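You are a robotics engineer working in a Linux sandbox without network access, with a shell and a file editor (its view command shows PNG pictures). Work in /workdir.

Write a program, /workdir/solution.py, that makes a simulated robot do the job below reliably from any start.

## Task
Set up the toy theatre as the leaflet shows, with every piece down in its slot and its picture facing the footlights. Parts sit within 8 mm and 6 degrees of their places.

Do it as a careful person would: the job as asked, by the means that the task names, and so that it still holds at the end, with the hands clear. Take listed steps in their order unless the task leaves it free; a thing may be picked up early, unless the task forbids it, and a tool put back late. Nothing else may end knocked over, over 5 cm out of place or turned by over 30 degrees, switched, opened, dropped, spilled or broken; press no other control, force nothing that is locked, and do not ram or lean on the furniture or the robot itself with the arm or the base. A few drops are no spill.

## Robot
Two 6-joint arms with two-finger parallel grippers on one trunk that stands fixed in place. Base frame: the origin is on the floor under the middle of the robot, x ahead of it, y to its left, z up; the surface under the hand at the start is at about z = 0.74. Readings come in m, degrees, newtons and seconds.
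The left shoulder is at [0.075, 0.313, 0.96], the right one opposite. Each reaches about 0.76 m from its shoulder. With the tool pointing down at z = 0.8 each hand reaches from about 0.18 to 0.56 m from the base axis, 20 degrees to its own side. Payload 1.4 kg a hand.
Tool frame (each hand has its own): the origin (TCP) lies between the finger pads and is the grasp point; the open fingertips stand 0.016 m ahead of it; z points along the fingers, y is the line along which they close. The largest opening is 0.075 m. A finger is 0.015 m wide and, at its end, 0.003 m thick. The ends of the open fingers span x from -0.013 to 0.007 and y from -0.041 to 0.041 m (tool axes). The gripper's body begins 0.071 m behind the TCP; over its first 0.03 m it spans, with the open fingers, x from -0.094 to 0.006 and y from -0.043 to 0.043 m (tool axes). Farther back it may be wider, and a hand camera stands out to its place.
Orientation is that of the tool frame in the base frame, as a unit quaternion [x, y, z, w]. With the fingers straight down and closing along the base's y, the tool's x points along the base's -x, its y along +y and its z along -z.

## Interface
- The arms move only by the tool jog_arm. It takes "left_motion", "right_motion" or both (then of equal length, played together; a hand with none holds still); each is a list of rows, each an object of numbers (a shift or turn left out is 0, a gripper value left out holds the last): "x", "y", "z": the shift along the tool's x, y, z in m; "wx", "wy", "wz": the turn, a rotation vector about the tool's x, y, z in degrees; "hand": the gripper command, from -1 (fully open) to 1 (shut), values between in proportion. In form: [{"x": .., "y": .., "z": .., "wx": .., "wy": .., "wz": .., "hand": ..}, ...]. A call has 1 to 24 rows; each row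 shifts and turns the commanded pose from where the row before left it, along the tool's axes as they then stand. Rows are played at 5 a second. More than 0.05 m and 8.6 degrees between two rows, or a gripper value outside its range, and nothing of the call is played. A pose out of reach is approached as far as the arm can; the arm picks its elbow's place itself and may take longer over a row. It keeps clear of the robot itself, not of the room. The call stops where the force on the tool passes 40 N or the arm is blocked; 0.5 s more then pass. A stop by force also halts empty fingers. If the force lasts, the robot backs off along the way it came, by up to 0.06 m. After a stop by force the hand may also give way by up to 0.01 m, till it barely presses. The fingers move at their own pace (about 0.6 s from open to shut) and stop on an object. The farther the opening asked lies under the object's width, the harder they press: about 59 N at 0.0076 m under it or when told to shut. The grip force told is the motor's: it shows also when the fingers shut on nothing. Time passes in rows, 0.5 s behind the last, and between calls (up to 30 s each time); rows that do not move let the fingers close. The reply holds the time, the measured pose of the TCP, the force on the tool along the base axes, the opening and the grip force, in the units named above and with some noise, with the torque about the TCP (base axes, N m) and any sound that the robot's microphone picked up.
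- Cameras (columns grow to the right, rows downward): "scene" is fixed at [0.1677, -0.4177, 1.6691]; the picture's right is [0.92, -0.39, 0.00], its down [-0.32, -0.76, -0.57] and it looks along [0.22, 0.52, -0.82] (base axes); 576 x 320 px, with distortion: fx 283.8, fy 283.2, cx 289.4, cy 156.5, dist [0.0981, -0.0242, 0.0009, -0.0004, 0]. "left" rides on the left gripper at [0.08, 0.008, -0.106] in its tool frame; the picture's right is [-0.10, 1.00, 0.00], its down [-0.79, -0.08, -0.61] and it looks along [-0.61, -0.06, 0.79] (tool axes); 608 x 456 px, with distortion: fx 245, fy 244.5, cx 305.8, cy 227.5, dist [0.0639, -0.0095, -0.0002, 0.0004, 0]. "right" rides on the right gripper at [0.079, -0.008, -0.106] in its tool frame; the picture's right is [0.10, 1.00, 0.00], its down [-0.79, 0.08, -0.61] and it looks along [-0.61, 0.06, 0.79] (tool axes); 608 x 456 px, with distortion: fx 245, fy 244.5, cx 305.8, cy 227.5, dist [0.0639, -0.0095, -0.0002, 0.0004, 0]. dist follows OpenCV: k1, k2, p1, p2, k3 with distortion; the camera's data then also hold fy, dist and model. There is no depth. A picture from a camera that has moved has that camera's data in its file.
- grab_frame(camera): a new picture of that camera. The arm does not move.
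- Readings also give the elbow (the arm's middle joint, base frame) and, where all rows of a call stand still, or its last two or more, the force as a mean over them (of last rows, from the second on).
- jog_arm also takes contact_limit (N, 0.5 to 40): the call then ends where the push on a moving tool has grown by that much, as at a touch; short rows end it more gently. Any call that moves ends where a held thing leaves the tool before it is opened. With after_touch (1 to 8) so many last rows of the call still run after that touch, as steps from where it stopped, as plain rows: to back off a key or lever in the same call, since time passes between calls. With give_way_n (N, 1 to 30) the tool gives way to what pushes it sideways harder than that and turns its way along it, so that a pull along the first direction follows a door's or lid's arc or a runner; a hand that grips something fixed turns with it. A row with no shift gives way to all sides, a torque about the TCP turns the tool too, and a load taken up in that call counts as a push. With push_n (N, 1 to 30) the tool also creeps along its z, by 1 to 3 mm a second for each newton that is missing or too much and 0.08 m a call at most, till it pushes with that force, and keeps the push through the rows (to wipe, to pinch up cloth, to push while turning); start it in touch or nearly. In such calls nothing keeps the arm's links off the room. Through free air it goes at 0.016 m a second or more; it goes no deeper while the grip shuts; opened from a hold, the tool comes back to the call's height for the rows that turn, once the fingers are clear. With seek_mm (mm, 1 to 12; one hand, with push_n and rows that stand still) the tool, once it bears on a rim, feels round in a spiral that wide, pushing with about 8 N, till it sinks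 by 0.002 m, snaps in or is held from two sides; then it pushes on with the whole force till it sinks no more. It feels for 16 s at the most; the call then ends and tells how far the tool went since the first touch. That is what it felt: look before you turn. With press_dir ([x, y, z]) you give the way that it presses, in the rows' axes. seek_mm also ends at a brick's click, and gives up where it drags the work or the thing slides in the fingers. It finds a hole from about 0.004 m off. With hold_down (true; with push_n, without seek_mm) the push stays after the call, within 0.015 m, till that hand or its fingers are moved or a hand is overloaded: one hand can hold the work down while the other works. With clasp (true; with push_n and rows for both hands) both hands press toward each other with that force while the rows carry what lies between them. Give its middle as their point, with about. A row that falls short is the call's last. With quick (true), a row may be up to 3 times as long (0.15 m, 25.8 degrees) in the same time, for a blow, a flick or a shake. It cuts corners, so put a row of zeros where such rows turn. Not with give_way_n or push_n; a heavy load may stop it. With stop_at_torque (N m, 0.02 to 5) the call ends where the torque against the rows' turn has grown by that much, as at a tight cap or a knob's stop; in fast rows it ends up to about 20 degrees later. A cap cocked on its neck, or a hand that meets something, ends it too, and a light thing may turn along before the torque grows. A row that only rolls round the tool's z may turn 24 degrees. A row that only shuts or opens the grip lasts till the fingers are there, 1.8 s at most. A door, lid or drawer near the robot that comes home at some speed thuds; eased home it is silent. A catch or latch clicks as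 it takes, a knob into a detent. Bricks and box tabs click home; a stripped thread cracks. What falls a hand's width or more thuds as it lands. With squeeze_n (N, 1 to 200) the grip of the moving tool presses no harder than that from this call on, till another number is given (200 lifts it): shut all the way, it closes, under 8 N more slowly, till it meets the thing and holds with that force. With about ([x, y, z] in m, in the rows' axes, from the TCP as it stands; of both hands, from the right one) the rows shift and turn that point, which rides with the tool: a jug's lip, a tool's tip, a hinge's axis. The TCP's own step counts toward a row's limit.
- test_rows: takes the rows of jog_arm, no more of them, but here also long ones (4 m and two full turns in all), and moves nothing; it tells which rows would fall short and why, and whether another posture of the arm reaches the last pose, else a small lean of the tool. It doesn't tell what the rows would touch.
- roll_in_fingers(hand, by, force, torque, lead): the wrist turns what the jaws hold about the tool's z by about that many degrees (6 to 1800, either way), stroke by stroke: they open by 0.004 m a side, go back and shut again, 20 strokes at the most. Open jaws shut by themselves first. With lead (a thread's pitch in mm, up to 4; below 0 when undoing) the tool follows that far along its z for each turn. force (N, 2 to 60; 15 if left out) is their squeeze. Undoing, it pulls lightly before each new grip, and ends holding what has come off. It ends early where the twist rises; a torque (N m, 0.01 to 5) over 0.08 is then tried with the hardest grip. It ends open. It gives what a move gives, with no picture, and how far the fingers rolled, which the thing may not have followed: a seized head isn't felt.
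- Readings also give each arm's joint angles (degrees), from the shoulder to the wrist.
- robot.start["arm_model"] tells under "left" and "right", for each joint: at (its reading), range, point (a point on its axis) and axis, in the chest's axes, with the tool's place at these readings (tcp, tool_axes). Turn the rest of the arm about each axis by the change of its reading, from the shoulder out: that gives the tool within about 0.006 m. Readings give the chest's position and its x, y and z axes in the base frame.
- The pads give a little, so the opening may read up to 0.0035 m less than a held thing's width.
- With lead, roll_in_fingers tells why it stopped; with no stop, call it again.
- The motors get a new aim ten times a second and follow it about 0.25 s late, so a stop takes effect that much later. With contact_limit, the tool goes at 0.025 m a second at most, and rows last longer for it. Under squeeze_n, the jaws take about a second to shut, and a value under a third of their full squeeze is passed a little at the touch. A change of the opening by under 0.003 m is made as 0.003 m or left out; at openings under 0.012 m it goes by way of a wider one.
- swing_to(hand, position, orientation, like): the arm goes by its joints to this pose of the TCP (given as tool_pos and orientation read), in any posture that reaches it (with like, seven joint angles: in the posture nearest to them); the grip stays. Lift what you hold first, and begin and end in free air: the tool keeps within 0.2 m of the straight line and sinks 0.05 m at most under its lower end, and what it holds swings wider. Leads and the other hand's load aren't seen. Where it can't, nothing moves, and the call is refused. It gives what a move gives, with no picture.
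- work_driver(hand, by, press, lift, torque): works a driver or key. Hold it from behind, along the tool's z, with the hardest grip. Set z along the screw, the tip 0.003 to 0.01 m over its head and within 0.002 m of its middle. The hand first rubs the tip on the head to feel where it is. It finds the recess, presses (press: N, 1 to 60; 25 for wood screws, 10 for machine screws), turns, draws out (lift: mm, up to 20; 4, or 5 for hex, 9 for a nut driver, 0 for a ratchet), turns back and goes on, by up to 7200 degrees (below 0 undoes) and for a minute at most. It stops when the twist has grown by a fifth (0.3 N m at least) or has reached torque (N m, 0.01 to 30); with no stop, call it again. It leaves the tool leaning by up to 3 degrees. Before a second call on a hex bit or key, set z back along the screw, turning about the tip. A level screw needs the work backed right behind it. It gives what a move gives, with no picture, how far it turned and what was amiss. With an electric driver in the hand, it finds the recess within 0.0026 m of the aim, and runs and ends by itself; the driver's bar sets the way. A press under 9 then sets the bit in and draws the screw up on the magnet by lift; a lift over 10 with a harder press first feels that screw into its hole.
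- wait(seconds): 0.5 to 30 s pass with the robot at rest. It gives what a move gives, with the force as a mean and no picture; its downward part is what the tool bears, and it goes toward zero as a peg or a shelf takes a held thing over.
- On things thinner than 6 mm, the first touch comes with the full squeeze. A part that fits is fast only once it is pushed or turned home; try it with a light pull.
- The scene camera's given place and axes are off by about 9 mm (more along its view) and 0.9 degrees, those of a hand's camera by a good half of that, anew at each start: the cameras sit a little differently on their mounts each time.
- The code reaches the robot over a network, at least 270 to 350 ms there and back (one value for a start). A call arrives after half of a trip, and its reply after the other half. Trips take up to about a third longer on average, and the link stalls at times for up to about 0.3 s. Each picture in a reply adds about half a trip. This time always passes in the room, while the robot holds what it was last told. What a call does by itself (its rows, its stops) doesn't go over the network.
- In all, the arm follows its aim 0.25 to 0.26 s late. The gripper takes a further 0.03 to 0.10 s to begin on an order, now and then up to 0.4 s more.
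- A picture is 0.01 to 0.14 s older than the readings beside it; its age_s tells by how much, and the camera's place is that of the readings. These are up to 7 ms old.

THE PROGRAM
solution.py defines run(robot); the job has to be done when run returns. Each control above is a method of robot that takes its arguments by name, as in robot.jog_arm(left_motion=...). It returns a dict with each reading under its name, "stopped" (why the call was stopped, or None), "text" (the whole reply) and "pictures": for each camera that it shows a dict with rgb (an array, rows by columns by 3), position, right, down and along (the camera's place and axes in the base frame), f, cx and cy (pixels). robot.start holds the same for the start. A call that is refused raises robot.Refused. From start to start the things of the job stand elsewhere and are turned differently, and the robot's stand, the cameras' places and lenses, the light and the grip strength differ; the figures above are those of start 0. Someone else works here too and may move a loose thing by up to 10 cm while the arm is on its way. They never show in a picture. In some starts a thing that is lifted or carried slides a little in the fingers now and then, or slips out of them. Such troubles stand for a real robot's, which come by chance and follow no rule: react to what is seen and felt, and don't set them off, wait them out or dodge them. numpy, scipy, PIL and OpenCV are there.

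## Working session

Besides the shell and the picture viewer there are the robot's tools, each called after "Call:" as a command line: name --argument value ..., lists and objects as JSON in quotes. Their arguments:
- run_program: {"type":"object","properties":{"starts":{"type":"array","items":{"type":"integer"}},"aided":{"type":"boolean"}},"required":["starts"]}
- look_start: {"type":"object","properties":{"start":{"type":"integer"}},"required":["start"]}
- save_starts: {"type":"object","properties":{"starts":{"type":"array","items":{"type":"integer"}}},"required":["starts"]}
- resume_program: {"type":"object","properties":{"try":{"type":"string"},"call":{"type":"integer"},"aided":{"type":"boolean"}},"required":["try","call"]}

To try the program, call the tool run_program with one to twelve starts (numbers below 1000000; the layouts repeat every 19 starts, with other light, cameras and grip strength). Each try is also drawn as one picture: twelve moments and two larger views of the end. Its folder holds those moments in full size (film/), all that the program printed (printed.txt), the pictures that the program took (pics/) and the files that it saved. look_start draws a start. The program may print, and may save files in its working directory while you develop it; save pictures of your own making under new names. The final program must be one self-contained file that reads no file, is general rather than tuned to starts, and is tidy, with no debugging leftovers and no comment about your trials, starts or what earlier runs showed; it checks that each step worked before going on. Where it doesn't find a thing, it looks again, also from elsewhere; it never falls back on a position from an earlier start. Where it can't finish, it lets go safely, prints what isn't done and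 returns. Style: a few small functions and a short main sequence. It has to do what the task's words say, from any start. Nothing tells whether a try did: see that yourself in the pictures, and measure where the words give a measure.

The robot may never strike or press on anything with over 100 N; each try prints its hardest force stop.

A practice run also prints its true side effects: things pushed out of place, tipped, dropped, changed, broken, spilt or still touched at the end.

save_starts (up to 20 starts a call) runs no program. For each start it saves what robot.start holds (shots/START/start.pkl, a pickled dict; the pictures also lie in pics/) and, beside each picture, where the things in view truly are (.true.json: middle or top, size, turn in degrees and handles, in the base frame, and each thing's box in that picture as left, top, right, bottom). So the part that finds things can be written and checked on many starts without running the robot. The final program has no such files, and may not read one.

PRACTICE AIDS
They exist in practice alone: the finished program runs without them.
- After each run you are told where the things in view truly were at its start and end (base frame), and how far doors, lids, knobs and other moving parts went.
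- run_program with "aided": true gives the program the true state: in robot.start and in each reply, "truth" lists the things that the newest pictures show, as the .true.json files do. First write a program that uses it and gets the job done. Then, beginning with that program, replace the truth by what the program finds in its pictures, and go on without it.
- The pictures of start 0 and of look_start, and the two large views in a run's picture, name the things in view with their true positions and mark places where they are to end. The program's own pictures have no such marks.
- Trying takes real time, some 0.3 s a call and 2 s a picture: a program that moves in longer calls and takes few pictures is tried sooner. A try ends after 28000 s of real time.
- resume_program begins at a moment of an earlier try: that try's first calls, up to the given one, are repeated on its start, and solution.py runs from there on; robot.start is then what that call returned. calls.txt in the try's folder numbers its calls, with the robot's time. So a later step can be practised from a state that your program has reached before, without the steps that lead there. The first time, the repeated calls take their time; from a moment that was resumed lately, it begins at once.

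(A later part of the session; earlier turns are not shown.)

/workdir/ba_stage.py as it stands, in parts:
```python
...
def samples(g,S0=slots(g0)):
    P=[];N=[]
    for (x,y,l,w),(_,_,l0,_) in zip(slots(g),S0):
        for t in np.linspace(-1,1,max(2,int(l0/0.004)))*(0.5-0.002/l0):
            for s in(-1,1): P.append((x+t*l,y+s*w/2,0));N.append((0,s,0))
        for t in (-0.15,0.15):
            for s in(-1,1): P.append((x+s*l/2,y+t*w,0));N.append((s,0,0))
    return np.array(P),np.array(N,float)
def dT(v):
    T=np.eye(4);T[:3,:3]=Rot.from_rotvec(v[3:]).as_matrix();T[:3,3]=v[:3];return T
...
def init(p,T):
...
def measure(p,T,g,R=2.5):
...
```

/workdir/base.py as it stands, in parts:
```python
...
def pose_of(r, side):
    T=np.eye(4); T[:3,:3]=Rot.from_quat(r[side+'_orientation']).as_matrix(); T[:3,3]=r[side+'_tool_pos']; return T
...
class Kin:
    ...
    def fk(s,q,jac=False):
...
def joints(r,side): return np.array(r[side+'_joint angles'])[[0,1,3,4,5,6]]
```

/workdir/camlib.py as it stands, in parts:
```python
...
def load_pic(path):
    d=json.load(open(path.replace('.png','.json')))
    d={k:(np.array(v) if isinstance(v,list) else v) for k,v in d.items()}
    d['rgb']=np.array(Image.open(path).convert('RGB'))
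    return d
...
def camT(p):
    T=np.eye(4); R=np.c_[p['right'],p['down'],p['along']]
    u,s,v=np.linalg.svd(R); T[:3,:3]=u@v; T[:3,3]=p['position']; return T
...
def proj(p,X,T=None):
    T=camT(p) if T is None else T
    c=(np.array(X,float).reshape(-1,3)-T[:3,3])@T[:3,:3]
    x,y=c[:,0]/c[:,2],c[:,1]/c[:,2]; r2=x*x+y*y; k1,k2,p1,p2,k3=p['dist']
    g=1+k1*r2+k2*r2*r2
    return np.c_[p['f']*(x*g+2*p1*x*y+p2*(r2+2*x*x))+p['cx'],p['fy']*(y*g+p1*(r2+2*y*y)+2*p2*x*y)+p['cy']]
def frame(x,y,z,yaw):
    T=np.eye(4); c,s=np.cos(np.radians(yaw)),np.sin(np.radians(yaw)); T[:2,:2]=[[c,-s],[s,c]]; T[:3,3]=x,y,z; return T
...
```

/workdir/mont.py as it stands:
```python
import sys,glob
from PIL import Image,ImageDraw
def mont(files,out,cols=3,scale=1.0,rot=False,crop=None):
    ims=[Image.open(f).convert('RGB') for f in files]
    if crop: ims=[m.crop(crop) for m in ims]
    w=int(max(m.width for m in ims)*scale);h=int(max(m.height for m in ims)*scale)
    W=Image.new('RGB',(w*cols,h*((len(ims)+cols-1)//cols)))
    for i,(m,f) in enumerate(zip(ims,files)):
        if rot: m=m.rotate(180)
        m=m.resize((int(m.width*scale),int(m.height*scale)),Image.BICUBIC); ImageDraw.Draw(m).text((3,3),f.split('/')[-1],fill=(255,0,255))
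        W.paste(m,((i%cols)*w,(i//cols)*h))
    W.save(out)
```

Call:
run_program --starts '[13,32]'

```text
start 13: the program ran to its end; ended at 135 s after 119 calls; force stops 0; side effects: none; picture: runs/006_start13/film.png
truly, at the start (base frame, m): theatre stage middle [0.347, -0.036, 0.764], turned -89.0 degrees; blue wave cutout middle [0.285, 0.284, 0.786], turned -97.0 degrees; ship cutout middle [0.349, -0.308, 0.81], turned -79.0 degrees; teal wave cutout middle [0.373, -0.434, 0.775], turned -79.0 degrees; lighthouse cutout middle [0.432, -0.423, 0.829], turned -79.0 degrees; castle cutout middle [0.352, 0.336, 0.826], turned -97.0 degrees; tree cutout middle [0.337, 0.217, 0.834], turned -97.0 degrees; cliff cutout middle [0.409, -0.305, 0.832], turned -79.0 degrees; sky backdrop middle [0.404, 0.269, 0.841], turned -97.0 degrees; theatre arch middle [0.48, -0.353, 0.858], turned -79.0 degrees; brass footlight middle [0.203, 0.364, 0.76], turned 157.0 degrees; brass footlight middle [0.217, -0.355, 0.76], turned 63.0 degrees; scenery holder middle [0.315, 0.28, 0.756], turned -97.0 degrees; scenery holder middle [0.391, -0.37, 0.756], turned -79.0 degrees; leaflet middle [0.651, -0.099, 0.873], turned -92.0 degrees
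truly, at the end (base frame, m): theatre stage middle [0.347, -0.036, 0.764], turned -89.0 degrees; blue wave cutout middle [0.285, 0.284, 0.786], turned -97.0 degrees; ship cutout middle [0.349, -0.308, 0.81], turned -79.0 degrees; teal wave cutout middle [0.373, -0.434, 0.775], turned -79.0 degrees; lighthouse cutout middle [0.432, -0.423, 0.829], turned -79.0 degrees; tree cutout middle [0.337, 0.217, 0.834], turned -97.0 degrees; cliff cutout middle [0.409, -0.305, 0.832], turned -79.0 degrees; sky backdrop middle [0.404, 0.269, 0.841], turned -97.0 degrees; theatre arch middle [0.48, -0.353, 0.858], turned -79.0 degrees; brass footlight middle [0.217, -0.355, 0.76], turned 63.0 degrees; scenery holder middle [0.315, 0.28, 0.756], turned -97.0 degrees; scenery holder middle [0.391, -0.37, 0.756], turned -79.0 degrees; leaflet middle [0.651, -0.099, 0.873], turned -92.0 degrees

start 32: the program ran to its end; ended at 127 s after 119 calls; force stops 0; side effects: none; picture: runs/006_start32/film.png
truly, at the start (base frame, m): theatre stage middle [0.347, -0.036, 0.764], turned -89.0 degrees; blue wave cutout middle [0.285, 0.284, 0.786], turned -97.0 degrees; ship cutout middle [0.349, -0.308, 0.81], turned -79.0 degrees; teal wave cutout middle [0.373, -0.434, 0.775], turned -79.0 degrees; lighthouse cutout middle [0.432, -0.423, 0.829], turned -79.0 degrees; castle cutout middle [0.352, 0.336, 0.826], turned -97.0 degrees; tree cutout middle [0.337, 0.217, 0.834], turned -97.0 degrees; cliff cutout middle [0.409, -0.305, 0.832], turned -79.0 degrees; sky backdrop middle [0.404, 0.269, 0.841], turned -97.0 degrees; theatre arch middle [0.48, -0.353, 0.858], turned -79.0 degrees; brass footlight middle [0.203, 0.364, 0.76], turned 157.0 degrees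; brass footlight middle [0.217, -0.355, 0.76], turned 63.0 degrees; scenery holder middle [0.315, 0.28, 0.756], turned -97.0 degrees; scenery holder middle [0.391, -0.37, 0.756], turned -79.0 degrees; leaflet middle [0.651, -0.099, 0.873], turned -92.0 degrees
truly, at the end (base frame, m): theatre stage middle [0.347, -0.036, 0.764], turned -89.0 degrees; blue wave cutout middle [0.285, 0.284, 0.786], turned -97.0 degrees; ship cutout middle [0.349, -0.308, 0.81], turned -79.0 degrees; teal wave cutout middle [0.373, -0.434, 0.775], turned -79.0 degrees; lighthouse cutout middle [0.432, -0.423, 0.829], turned -79.0 degrees; castle cutout middle [0.352, 0.336, 0.826], turned -97.0 degrees; tree cutout middle [0.337, 0.217, 0.834], turned -97.0 degrees; cliff cutout middle [0.409, -0.305, 0.832], turned -79.0 degrees; sky backdrop middle [0.404, 0.269, 0.841], turned -97.0 degrees; theatre arch middle [0.48, -0.353, 0.858], turned -79.0 degrees; brass footlight middle [0.203, 0.364, 0.76], turned 157.0 degrees; brass footlight middle [0.217, -0.355, 0.76], turned 63.0 degrees; scenery holder middle [0.315, 0.28, 0.756], turned -97.0 degrees; scenery holder middle [0.391, -0.37, 0.756], turned -79.0 degrees; leaflet middle [0.651, -0.099, 0.873], turned -92.0 degrees
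```

```bash
cd /workdir; cat > an3.py <<'E'
from base import *
import sys
np.set_printoptions(linewidth=200,suppress=True)
st=pickle.load(open('shots/13/start.pkl','rb'));k=Kin(st,'left')
log=pickle.load(open(sys.argv[1]+'/log.pkl','rb'))
q0=log[1]['cmd']
for j in range(6):
    L=[r for r in log if r['tag']==f'j{j}']
    if j==0: print('cmd ',np.round([r['cmd'][j]-q0[j] for r in L],2))
    print(f'j{j}  ',np.round([joints(r,'left')[j]-q0[j] for r in L],1))
for r in log:
    if r['tag'][0]!='j':
        print(r['tag'],np.round(joints(r,'left')-r['cmd'],1),np.round((pose_of(r,'left')-k.fk(r['cmd']))[:3,3]*1000,1),r['left_tool_pos'],r['left_force'],r['stopped'])
E
python3 an3.py runs/006_start13; python3 an3.py runs/006_start32 | head -17
```

```text
cmd  [-4.   0.   0.2  0.4  0.1 -0.3 -0.7 -1.1 -1.5 -2.  -3.   4.   0. ]
j0   [-3.9 -0.4 -0.2  0.1 -0.  -0.2 -0.3 -0.8 -1.4 -1.6 -2.6  4.2  0.2]
j1   [-3.5 -1.  -0.6 -0.2 -0.2 -0.2 -0.2 -0.3 -0.6 -0.9 -1.9  3.2  0.8]
j2   [-4.1 -1.  -0.1 -0.1 -0.1 -0.1 -0.3 -0.6 -1.4 -1.5 -3.2  3.6  0.4]
j3   [-3.6  0.6  0.4  0.8  0.5 -0.  -0.  -0.4 -0.9 -1.8 -2.4  3.7 -0.2]
j4   [-3.7 -0.5 -0.1 -0.2 -0.2 -0.2 -0.6 -0.7 -1.1 -1.6 -2.6  3.6  0.1]
j5   [-3.4 -0.2 -0.2 -0.1 -0.1 -0.1 -0.4 -0.6 -0.9 -1.5 -2.7  3.4  0.6]
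a [-0.3 -0.7  0.6  0.5 -0.3  0.5] [-4.2  2.2  0.9] [0.3258, 0.2022, 1.0009] [-3.3, 1.6, -2.1] None
a [-0.1 -0.2  0.3 -0.1 -0.2  0.4] [-0.2  0.3  0. ] [0.3398, 0.0203, 0.9] [-5.6, 5.2, -0.9] None
wait [-0.  -0.1  0.3 -0.4  0.1  0.4] [-0.2 -0.2 -0.9] [0.3398, 0.0198, 0.8991] [-0.1, 0.6, 0.2] None
slow [0.3 0.7 0.7 0.1 0.6 0.5] [-3.3  2.6 -8.7] [0.3671, 0.0116, 0.9221] [0.3, -0.7, -1.1] None
slow [-0.4 -0.3  0.  -0.1 -0.3 -0.5] [2.5 1.2 1.9] [0.3628, 0.0134, 0.9217] [1.8, -1.4, 0.6] None
slow [-0.2 -0.6  0.1 -0.2 -0.2 -0.5] [2.2 0.2 3.5] [0.3523, 0.0161, 0.9131] [-0.7, 0.9, 0.3] None
slow [-0.3 -0.8  0.2 -0.2 -0.4 -0.4] [ 2.  -0.2  3.8] [0.342, 0.0198, 0.9038] [2.4, -0.9, 1.2] None
slow [-0.4 -1.   0.4 -0.3 -0.6 -0.5] [1.3 0.6 4.4] [0.3313, 0.0251, 0.8955] [-0.1, 0.3, 1.1] None
slow [-0.3 -0.6  0.3 -0.2 -0.4 -0.5] [1.4 1.  1.7] [0.3215, 0.0304, 0.8847] [-1.2, 1.9, 0.4] None
back [0.5 1.1 0.3 0.1 0.6 0.4] [-3.   1.4 -8.4] [0.337, 0.0214, 0.8916] [-3.8, 2.4, -1.8] None
low [ 0.2 -0.5 -0.4  0.2  0.2  0.3] [ 1.4 -3.1  5.4] [0.3414, 0.0169, 0.8254] [0.3, -0.6, 0.7] None
press [ 0.3 -0.8  0.1  0.   0.2  0.4] [-0.2 -1.7  4.6] [0.3398, 0.0183, 0.8146] [0.1, -1.0, 2.2] None
press [ 0.2 -0.6 -0.2  0.3  0.2  0.3] [ 0.8 -1.6  4.9] [0.3408, 0.0184, 0.8099] [-1.2, 1.4, 1.7] None
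press [ 0.2 -0.9 -0.5  0.4  0.2  0.3] [ 1.8 -2.9  7.7] [0.3418, 0.0171, 0.8077] [0.9, -2.7, 3.5] None
press [ 0.2 -1.2 -0.9  1.2  0.2  0.3] [ 1.9 -3.  12.2] [0.3419, 0.017, 0.8072] [-0.3, -1.0, 5.2] None
press [ 0.2 -1.8 -1.2  2.   0.3  0.3] [ 1.9 -3.1 16.9] [0.3419, 0.0169, 0.8069] [-1.3, -0.9, 7.4] None
press [ 0.2 -2.3 -1.4  2.8  0.4  0.3] [ 1.9 -3.1 21.5] [0.3419, 0.0169, 0.8065] [-1.9, -1.2, 9.5] None
press [ 0.3 -2.8 -1.6  3.4  0.5  0.3] [ 2.  -3.1 26. ] [0.342, 0.0169, 0.806] [-0.3, -3.1, 11.3] None
press [ 0.4 -3.3 -1.8  4.1  0.7  0.4] [ 2.  -3.  30.6] [0.342, 0.017, 0.8056] [-1.6, -0.9, 13.3] None
press [ 0.6 -3.9 -2.   4.8  1.   0.6] [ 1.4 -3.6 35.3] [0.3414, 0.0164, 0.8053] [-2.2, -0.9, 14.3] None
press [ 0.6 -4.4 -2.1  5.5  1.   0.6] [ 1.5 -3.4 39.9] [0.3415, 0.0166, 0.8049] [-3.2, -1.0, 16.5] None
lift [ 0.5 -2.8 -1.5  3.2  1.   0.5] [ 1.6 -3.2 25.9] [0.3416, 0.0168, 0.8059] [-1.2, -2.0, 10.9] None
lift [ 0.5 -1.9 -0.9  1.6  1.   0.5] [ 1.6 -3.2 16.6] [0.3416, 0.0168, 0.8066] [-1.4, -1.0, 6.5] None
lift [ 0.5 -1.  -0.2  0.2  0.9  0.5] [ 1.3 -2.7  7.1] [0.3413, 0.0173, 0.8071] [0.1, -2.1, 2.1] None
lift [ 0.3  0.  -0.2  0.2  0.6  0.4] [-0.1 -0.3  0.9] [0.3399, 0.0197, 0.8109] [-3.7, 2.5, 0.7] None
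lift [ 0.2  0.8  0.3 -0.2  0.5  0.3] [-1.2  2.5 -5.8] [0.3388, 0.0225, 0.8142] [0.2, -1.5, -1.1] None
cmd  [-4.   0.   0.2  0.4  0.1 -0.3 -0.7 -1.1 -1.5 -2.  -3.   4.   0. ]
j0   [-3.9 -0.3 -0.3  0.  -0.1 -0.3 -0.6 -1.  -1.4 -2.  -3.   3.6  0.2]
j1   [-3.6 -1.  -0.8 -0.6 -0.4 -0.4 -0.5 -0.5 -0.7 -1.6 -2.2  3.2  0.7]
j2   [-2.9  0.9  0.9  0.9  0.7  0.1 -0.2 -0.8 -1.3 -1.7 -2.5  3.8  0.8]
j3   [-4.  -0.5 -0.2  0.4  0.4 -0.1 -0.4 -0.8 -1.3 -2.1 -2.7  3.5  0.2]
j4   [-3.6 -0.4 -0.3 -0.3 -0.3 -0.4 -0.7 -0.9 -0.9 -1.8 -2.5  3.5  0.2]
j5   [-3.5 -0.4 -0.4 -0.1 -0.1 -0.1 -0.4 -0.8 -0.9 -1.5 -2.6  3.9  0.6]
a [-0.1 -0.5  0.1  0.7 -0.3  0.4] [-3.8  0.6  2.1] [0.3259, 0.2006, 1.0021] [-1.9, 1.2, -1.6] None
a [-0.2 -0.6  0.4  0.3 -0.3  0.5] [-1.8  2.   2.4] [0.3378, 0.022, 0.9024] [-4.3, 5.5, -1.0] None
wait [0.  0.2 0.1 0.  0.1 0.5] [-0.7  0.4 -1.7] [0.3389, 0.0204, 0.8983] [-1.5, 1.4, -0.8] None
slow [ 0.2  0.8  0.9 -0.1  0.3  0.5] [-3.9  2.1 -9.3] [0.3662, 0.011, 0.9214] [-1.1, 0.2, -1.1] None
slow [-0.4 -0.1 -0.2  0.2 -0.6 -0.2] [1.  1.  1.5] [0.3609, 0.0132, 0.9213] [0.5, 0.5, 0.7] None
slow [-0.4 -0.6  0.2 -0.4 -0.5 -0.6] [2.1 0.1 3.1] [0.3518, 0.0159, 0.9126] [-1.0, 1.1, 0.6] None
slow [-0.4 -0.6  0.2  0.1 -0.6 -0.3] [0.2 1.3 3.1] [0.3398, 0.0213, 0.9031] [-0.5, 2.0, -0.6] None
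slow [-0.3 -0.6  0.   0.1 -0.4 -0.5] [1.3 0.5 3.6] [0.3309, 0.025, 0.8947] [-1.8, 3.5, -0.5] None
slow [-0.4 -0.5  0.  -0.2 -0.6 -0.4] [ 1.5 -0.3  2.7] [0.3212, 0.0291, 0.8856] [1.3, 0.1, 0.3] None
back [ 0.3  1.   0.9 -0.2  0.3  0.3] [-4.1  2.8 -9.9] [0.3355, 0.0228, 0.8901] [-1.6, 1.6, -1.2] None
```

```bash
cd /workdir; cat > an4.py <<'E'
from ba_stage import *
from base import Kin,joints,pose_of
import sys
np.set_printoptions(linewidth=200,suppress=True)
st=pickle.load(open('shots/13/start.pkl','rb'));k=Kin(st,'left')
F=frame(0.347,-0.036,0.788,-89)
g=np.array([60,96,41,88,60,31,71,5,26,37,-8,91,100,-36,117,-72,25,60,-100,7.8,5.6])
for d in sys.argv[1:]:
  E0=None
  for r in pickle.load(open(d+'/log.pkl','rb')):
    if 'left' not in r['pictures']: continue
    p=r['pictures']['left'];T0=np.linalg.inv(F)@camT(p); T=init(p,T0)
    if T is None: continue
    for it in range(3):
        u,n,ok=measure(p,T,g); P,N=samples(g)
        s=least_squares(lambda v:((proj(p,P,T@dT(v))-u)*n).sum(1)[ok],np.zeros(6),loss='soft_l1',f_scale=.3); T=T@dT(s.x)
    B=F@T; A=camT(p); M=np.linalg.inv(A)@pose_of(r,'left'); B=B@M;A=A@M
    e=np.r_[(B-A)[:3,3],Rot.from_matrix(B[:3,:3]@A[:3,:3].T).as_rotvec()]
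    J=k.fk(joints(r,'left'),True)[1]; dq=np.degrees(np.linalg.solve(J,e))
    if E0 is None: E0=dq
    print(r['tag'],ok.sum(),round(np.median(abs(s.fun)),2),np.round(e[:3]*1000,1),np.round(np.degrees(e[3:]),2),np.round(dq-E0,2),p['age_s'])
E
python3 an4.py runs/006_start13 runs/006_start32
```

```text
a 255 0.14 [  5.4   3.  -11. ] [2.32 2.44 2.9 ] [0. 0. 0. 0. 0. 0.] 0.107
j0 257 0.13 [  5.2   3.2 -11.1] [2.35 2.43 2.91] [ 0.04 -0.02  0.06 -0.02  0.05  0.05] 0.1
j0 254 0.12 [  4.1   2.5 -11.4] [2.4  2.49 2.64] [ 0.19 -0.01  0.15 -0.04 -0.01 -0.06] 0.086
j1 260 0.14 [  4.2   1.8 -10.8] [2.36 2.49 2.54] [ 0.26  0.02 -0.03  0.07  0.01 -0.1 ] 0.103
j1 252 0.15 [  5.4   3.4 -11.8] [2.41 2.41 2.81] [-0.01  0.05  0.11 -0.11  0.04 -0.09] 0.086
j2 254 0.14 [  4.6   2.4 -11.5] [2.47 2.37 2.68] [ 0.22  0.1  -0.08  0.04  0.14  0.01] 0.109
j2 253 0.14 [  4.7   2.4 -11.3] [2.32 2.37 2.67] [ 0.15 -0.04  0.16 -0.17  0.03 -0.08] 0.109
j3 257 0.15 [  4.    1.8 -11.3] [2.36 2.44 2.61] [ 0.29  0.05 -0.02  0.    0.02  0.01] 0.082
j3 254 0.14 [  4.4   2.4 -11.4] [2.37 2.46 2.65] [ 0.18  0.03  0.05 -0.02 -0.   -0.07] 0.089
j4 250 0.14 [  4.7   2.7 -11.4] [2.35 2.52 2.7 ] [ 0.09  0.01  0.1  -0.04 -0.06 -0.11] 0.099
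j4 256 0.14 [  5.    3.1 -11.2] [2.43 2.39 2.72] [ 0.1  -0.02  0.11 -0.02  0.1  -0.08] 0.109
j5 257 0.15 [  5.    2.6 -11.2] [2.4  2.42 2.63] [ 0.12  0.05 -0.01  0.01  0.05 -0.14] 0.098
j5 257 0.13 [  4.5   2.2 -10.9] [2.39 2.44 2.8 ] [ 0.19  0.08 -0.13  0.12  0.04  0.09] 0.085
low 218 0.17 [  4.6   3.7 -10.9] [2.58 2.39 2.62] [ 0.13  0.04 -0.4   0.52  0.22 -0.14] 0.088
a 233 0.13 [ 9.7 16.6 14.9] [2.7  1.84 2.96] [0. 0. 0. 0. 0. 0.] 0.111
j0 235 0.14 [10.  16.6 14.5] [2.69 1.81 2.96] [-0.02  0.01  0.06 -0.09  0.02 -0.02] 0.11
j0 230 0.15 [ 8.8 15.4 14.4] [2.6  1.8  2.68] [ 0.21 -0.05  0.16 -0.2  -0.06 -0.07] 0.111
j1 232 0.15 [ 9.1 16.1 14.8] [2.66 1.85 2.76] [ 0.12 -0.04  0.04 -0.01 -0.05 -0.08] 0.11
j1 224 0.16 [ 8.8 14.9 14. ] [2.65 1.66 2.72] [ 0.3  -0.09  0.34 -0.4   0.09  0.08] 0.111
j2 226 0.15 [ 8.9 14.9 14.3] [2.71 1.69 2.74] [ 0.3  -0.01  0.15 -0.22  0.11  0.09] 0.123
j2 226 0.14 [ 9.3 15.7 14.4] [2.71 1.73 2.82] [ 0.16 -0.03  0.16 -0.19  0.08  0.03] 0.131
j3 227 0.15 [ 9.  15.2 14.1] [2.65 1.73 2.71] [ 0.24 -0.02  0.18 -0.27  0.05 -0.  ] 0.12
j3 228 0.13 [ 9.6 15.8 14.5] [2.68 1.77 2.81] [ 0.12  0.03  0.03 -0.11  0.03 -0.03] 0.12
j4 228 0.18 [ 9.3 16.1 14.4] [2.67 1.86 2.82] [ 0.09 -0.01  0.1  -0.09 -0.05 -0.05] 0.109
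j4 233 0.14 [ 9.3 16.1 14.4] [2.72 1.72 2.87] [ 0.14 -0.07  0.19 -0.18  0.09  0.05] 0.111
j5 229 0.16 [ 9.6 16.2 14.3] [2.64 1.7  2.84] [ 0.09 -0.1   0.28 -0.3   0.06 -0.03] 0.133
j5 233 0.15 [ 9.5 16.3 14.6] [2.62 1.71 2.98] [ 0.07 -0.14  0.27 -0.27  0.03  0.1 ] 0.111
low 189 0.21 [ 8.8 16.9 15. ] [2.83 1.72 2.68] [ 0.18 -1.21  1.67 -0.42  0.15 -0.1 ] 0.126
```

```bash
cd /workdir
python3 - <<'E'
from camlib import *
out=[]
for f in ['047_left','055_left']:
    p=load_pic(f'runs/005_start13/pics/{f}.png')
    m=np.clip(255*(p['rgb']/255.)**0.6,0,255).astype(np.uint8)[170:400,60:600]
    m=cv2.resize(m,None,fx=3,fy=3,interpolation=cv2.INTER_CUBIC)
    for x in range(80,600,20):
        for y in range(180,400,20): cv2.circle(m,((x-60)*3+1,(y-170)*3+1),2 if x%100==0 or y%100==0 else 1,(255,0,255),-1)
    out.append(m)
Image.fromarray(np.vstack(out)).save('tmp/a.png')
E
```

```text
(no output)
```

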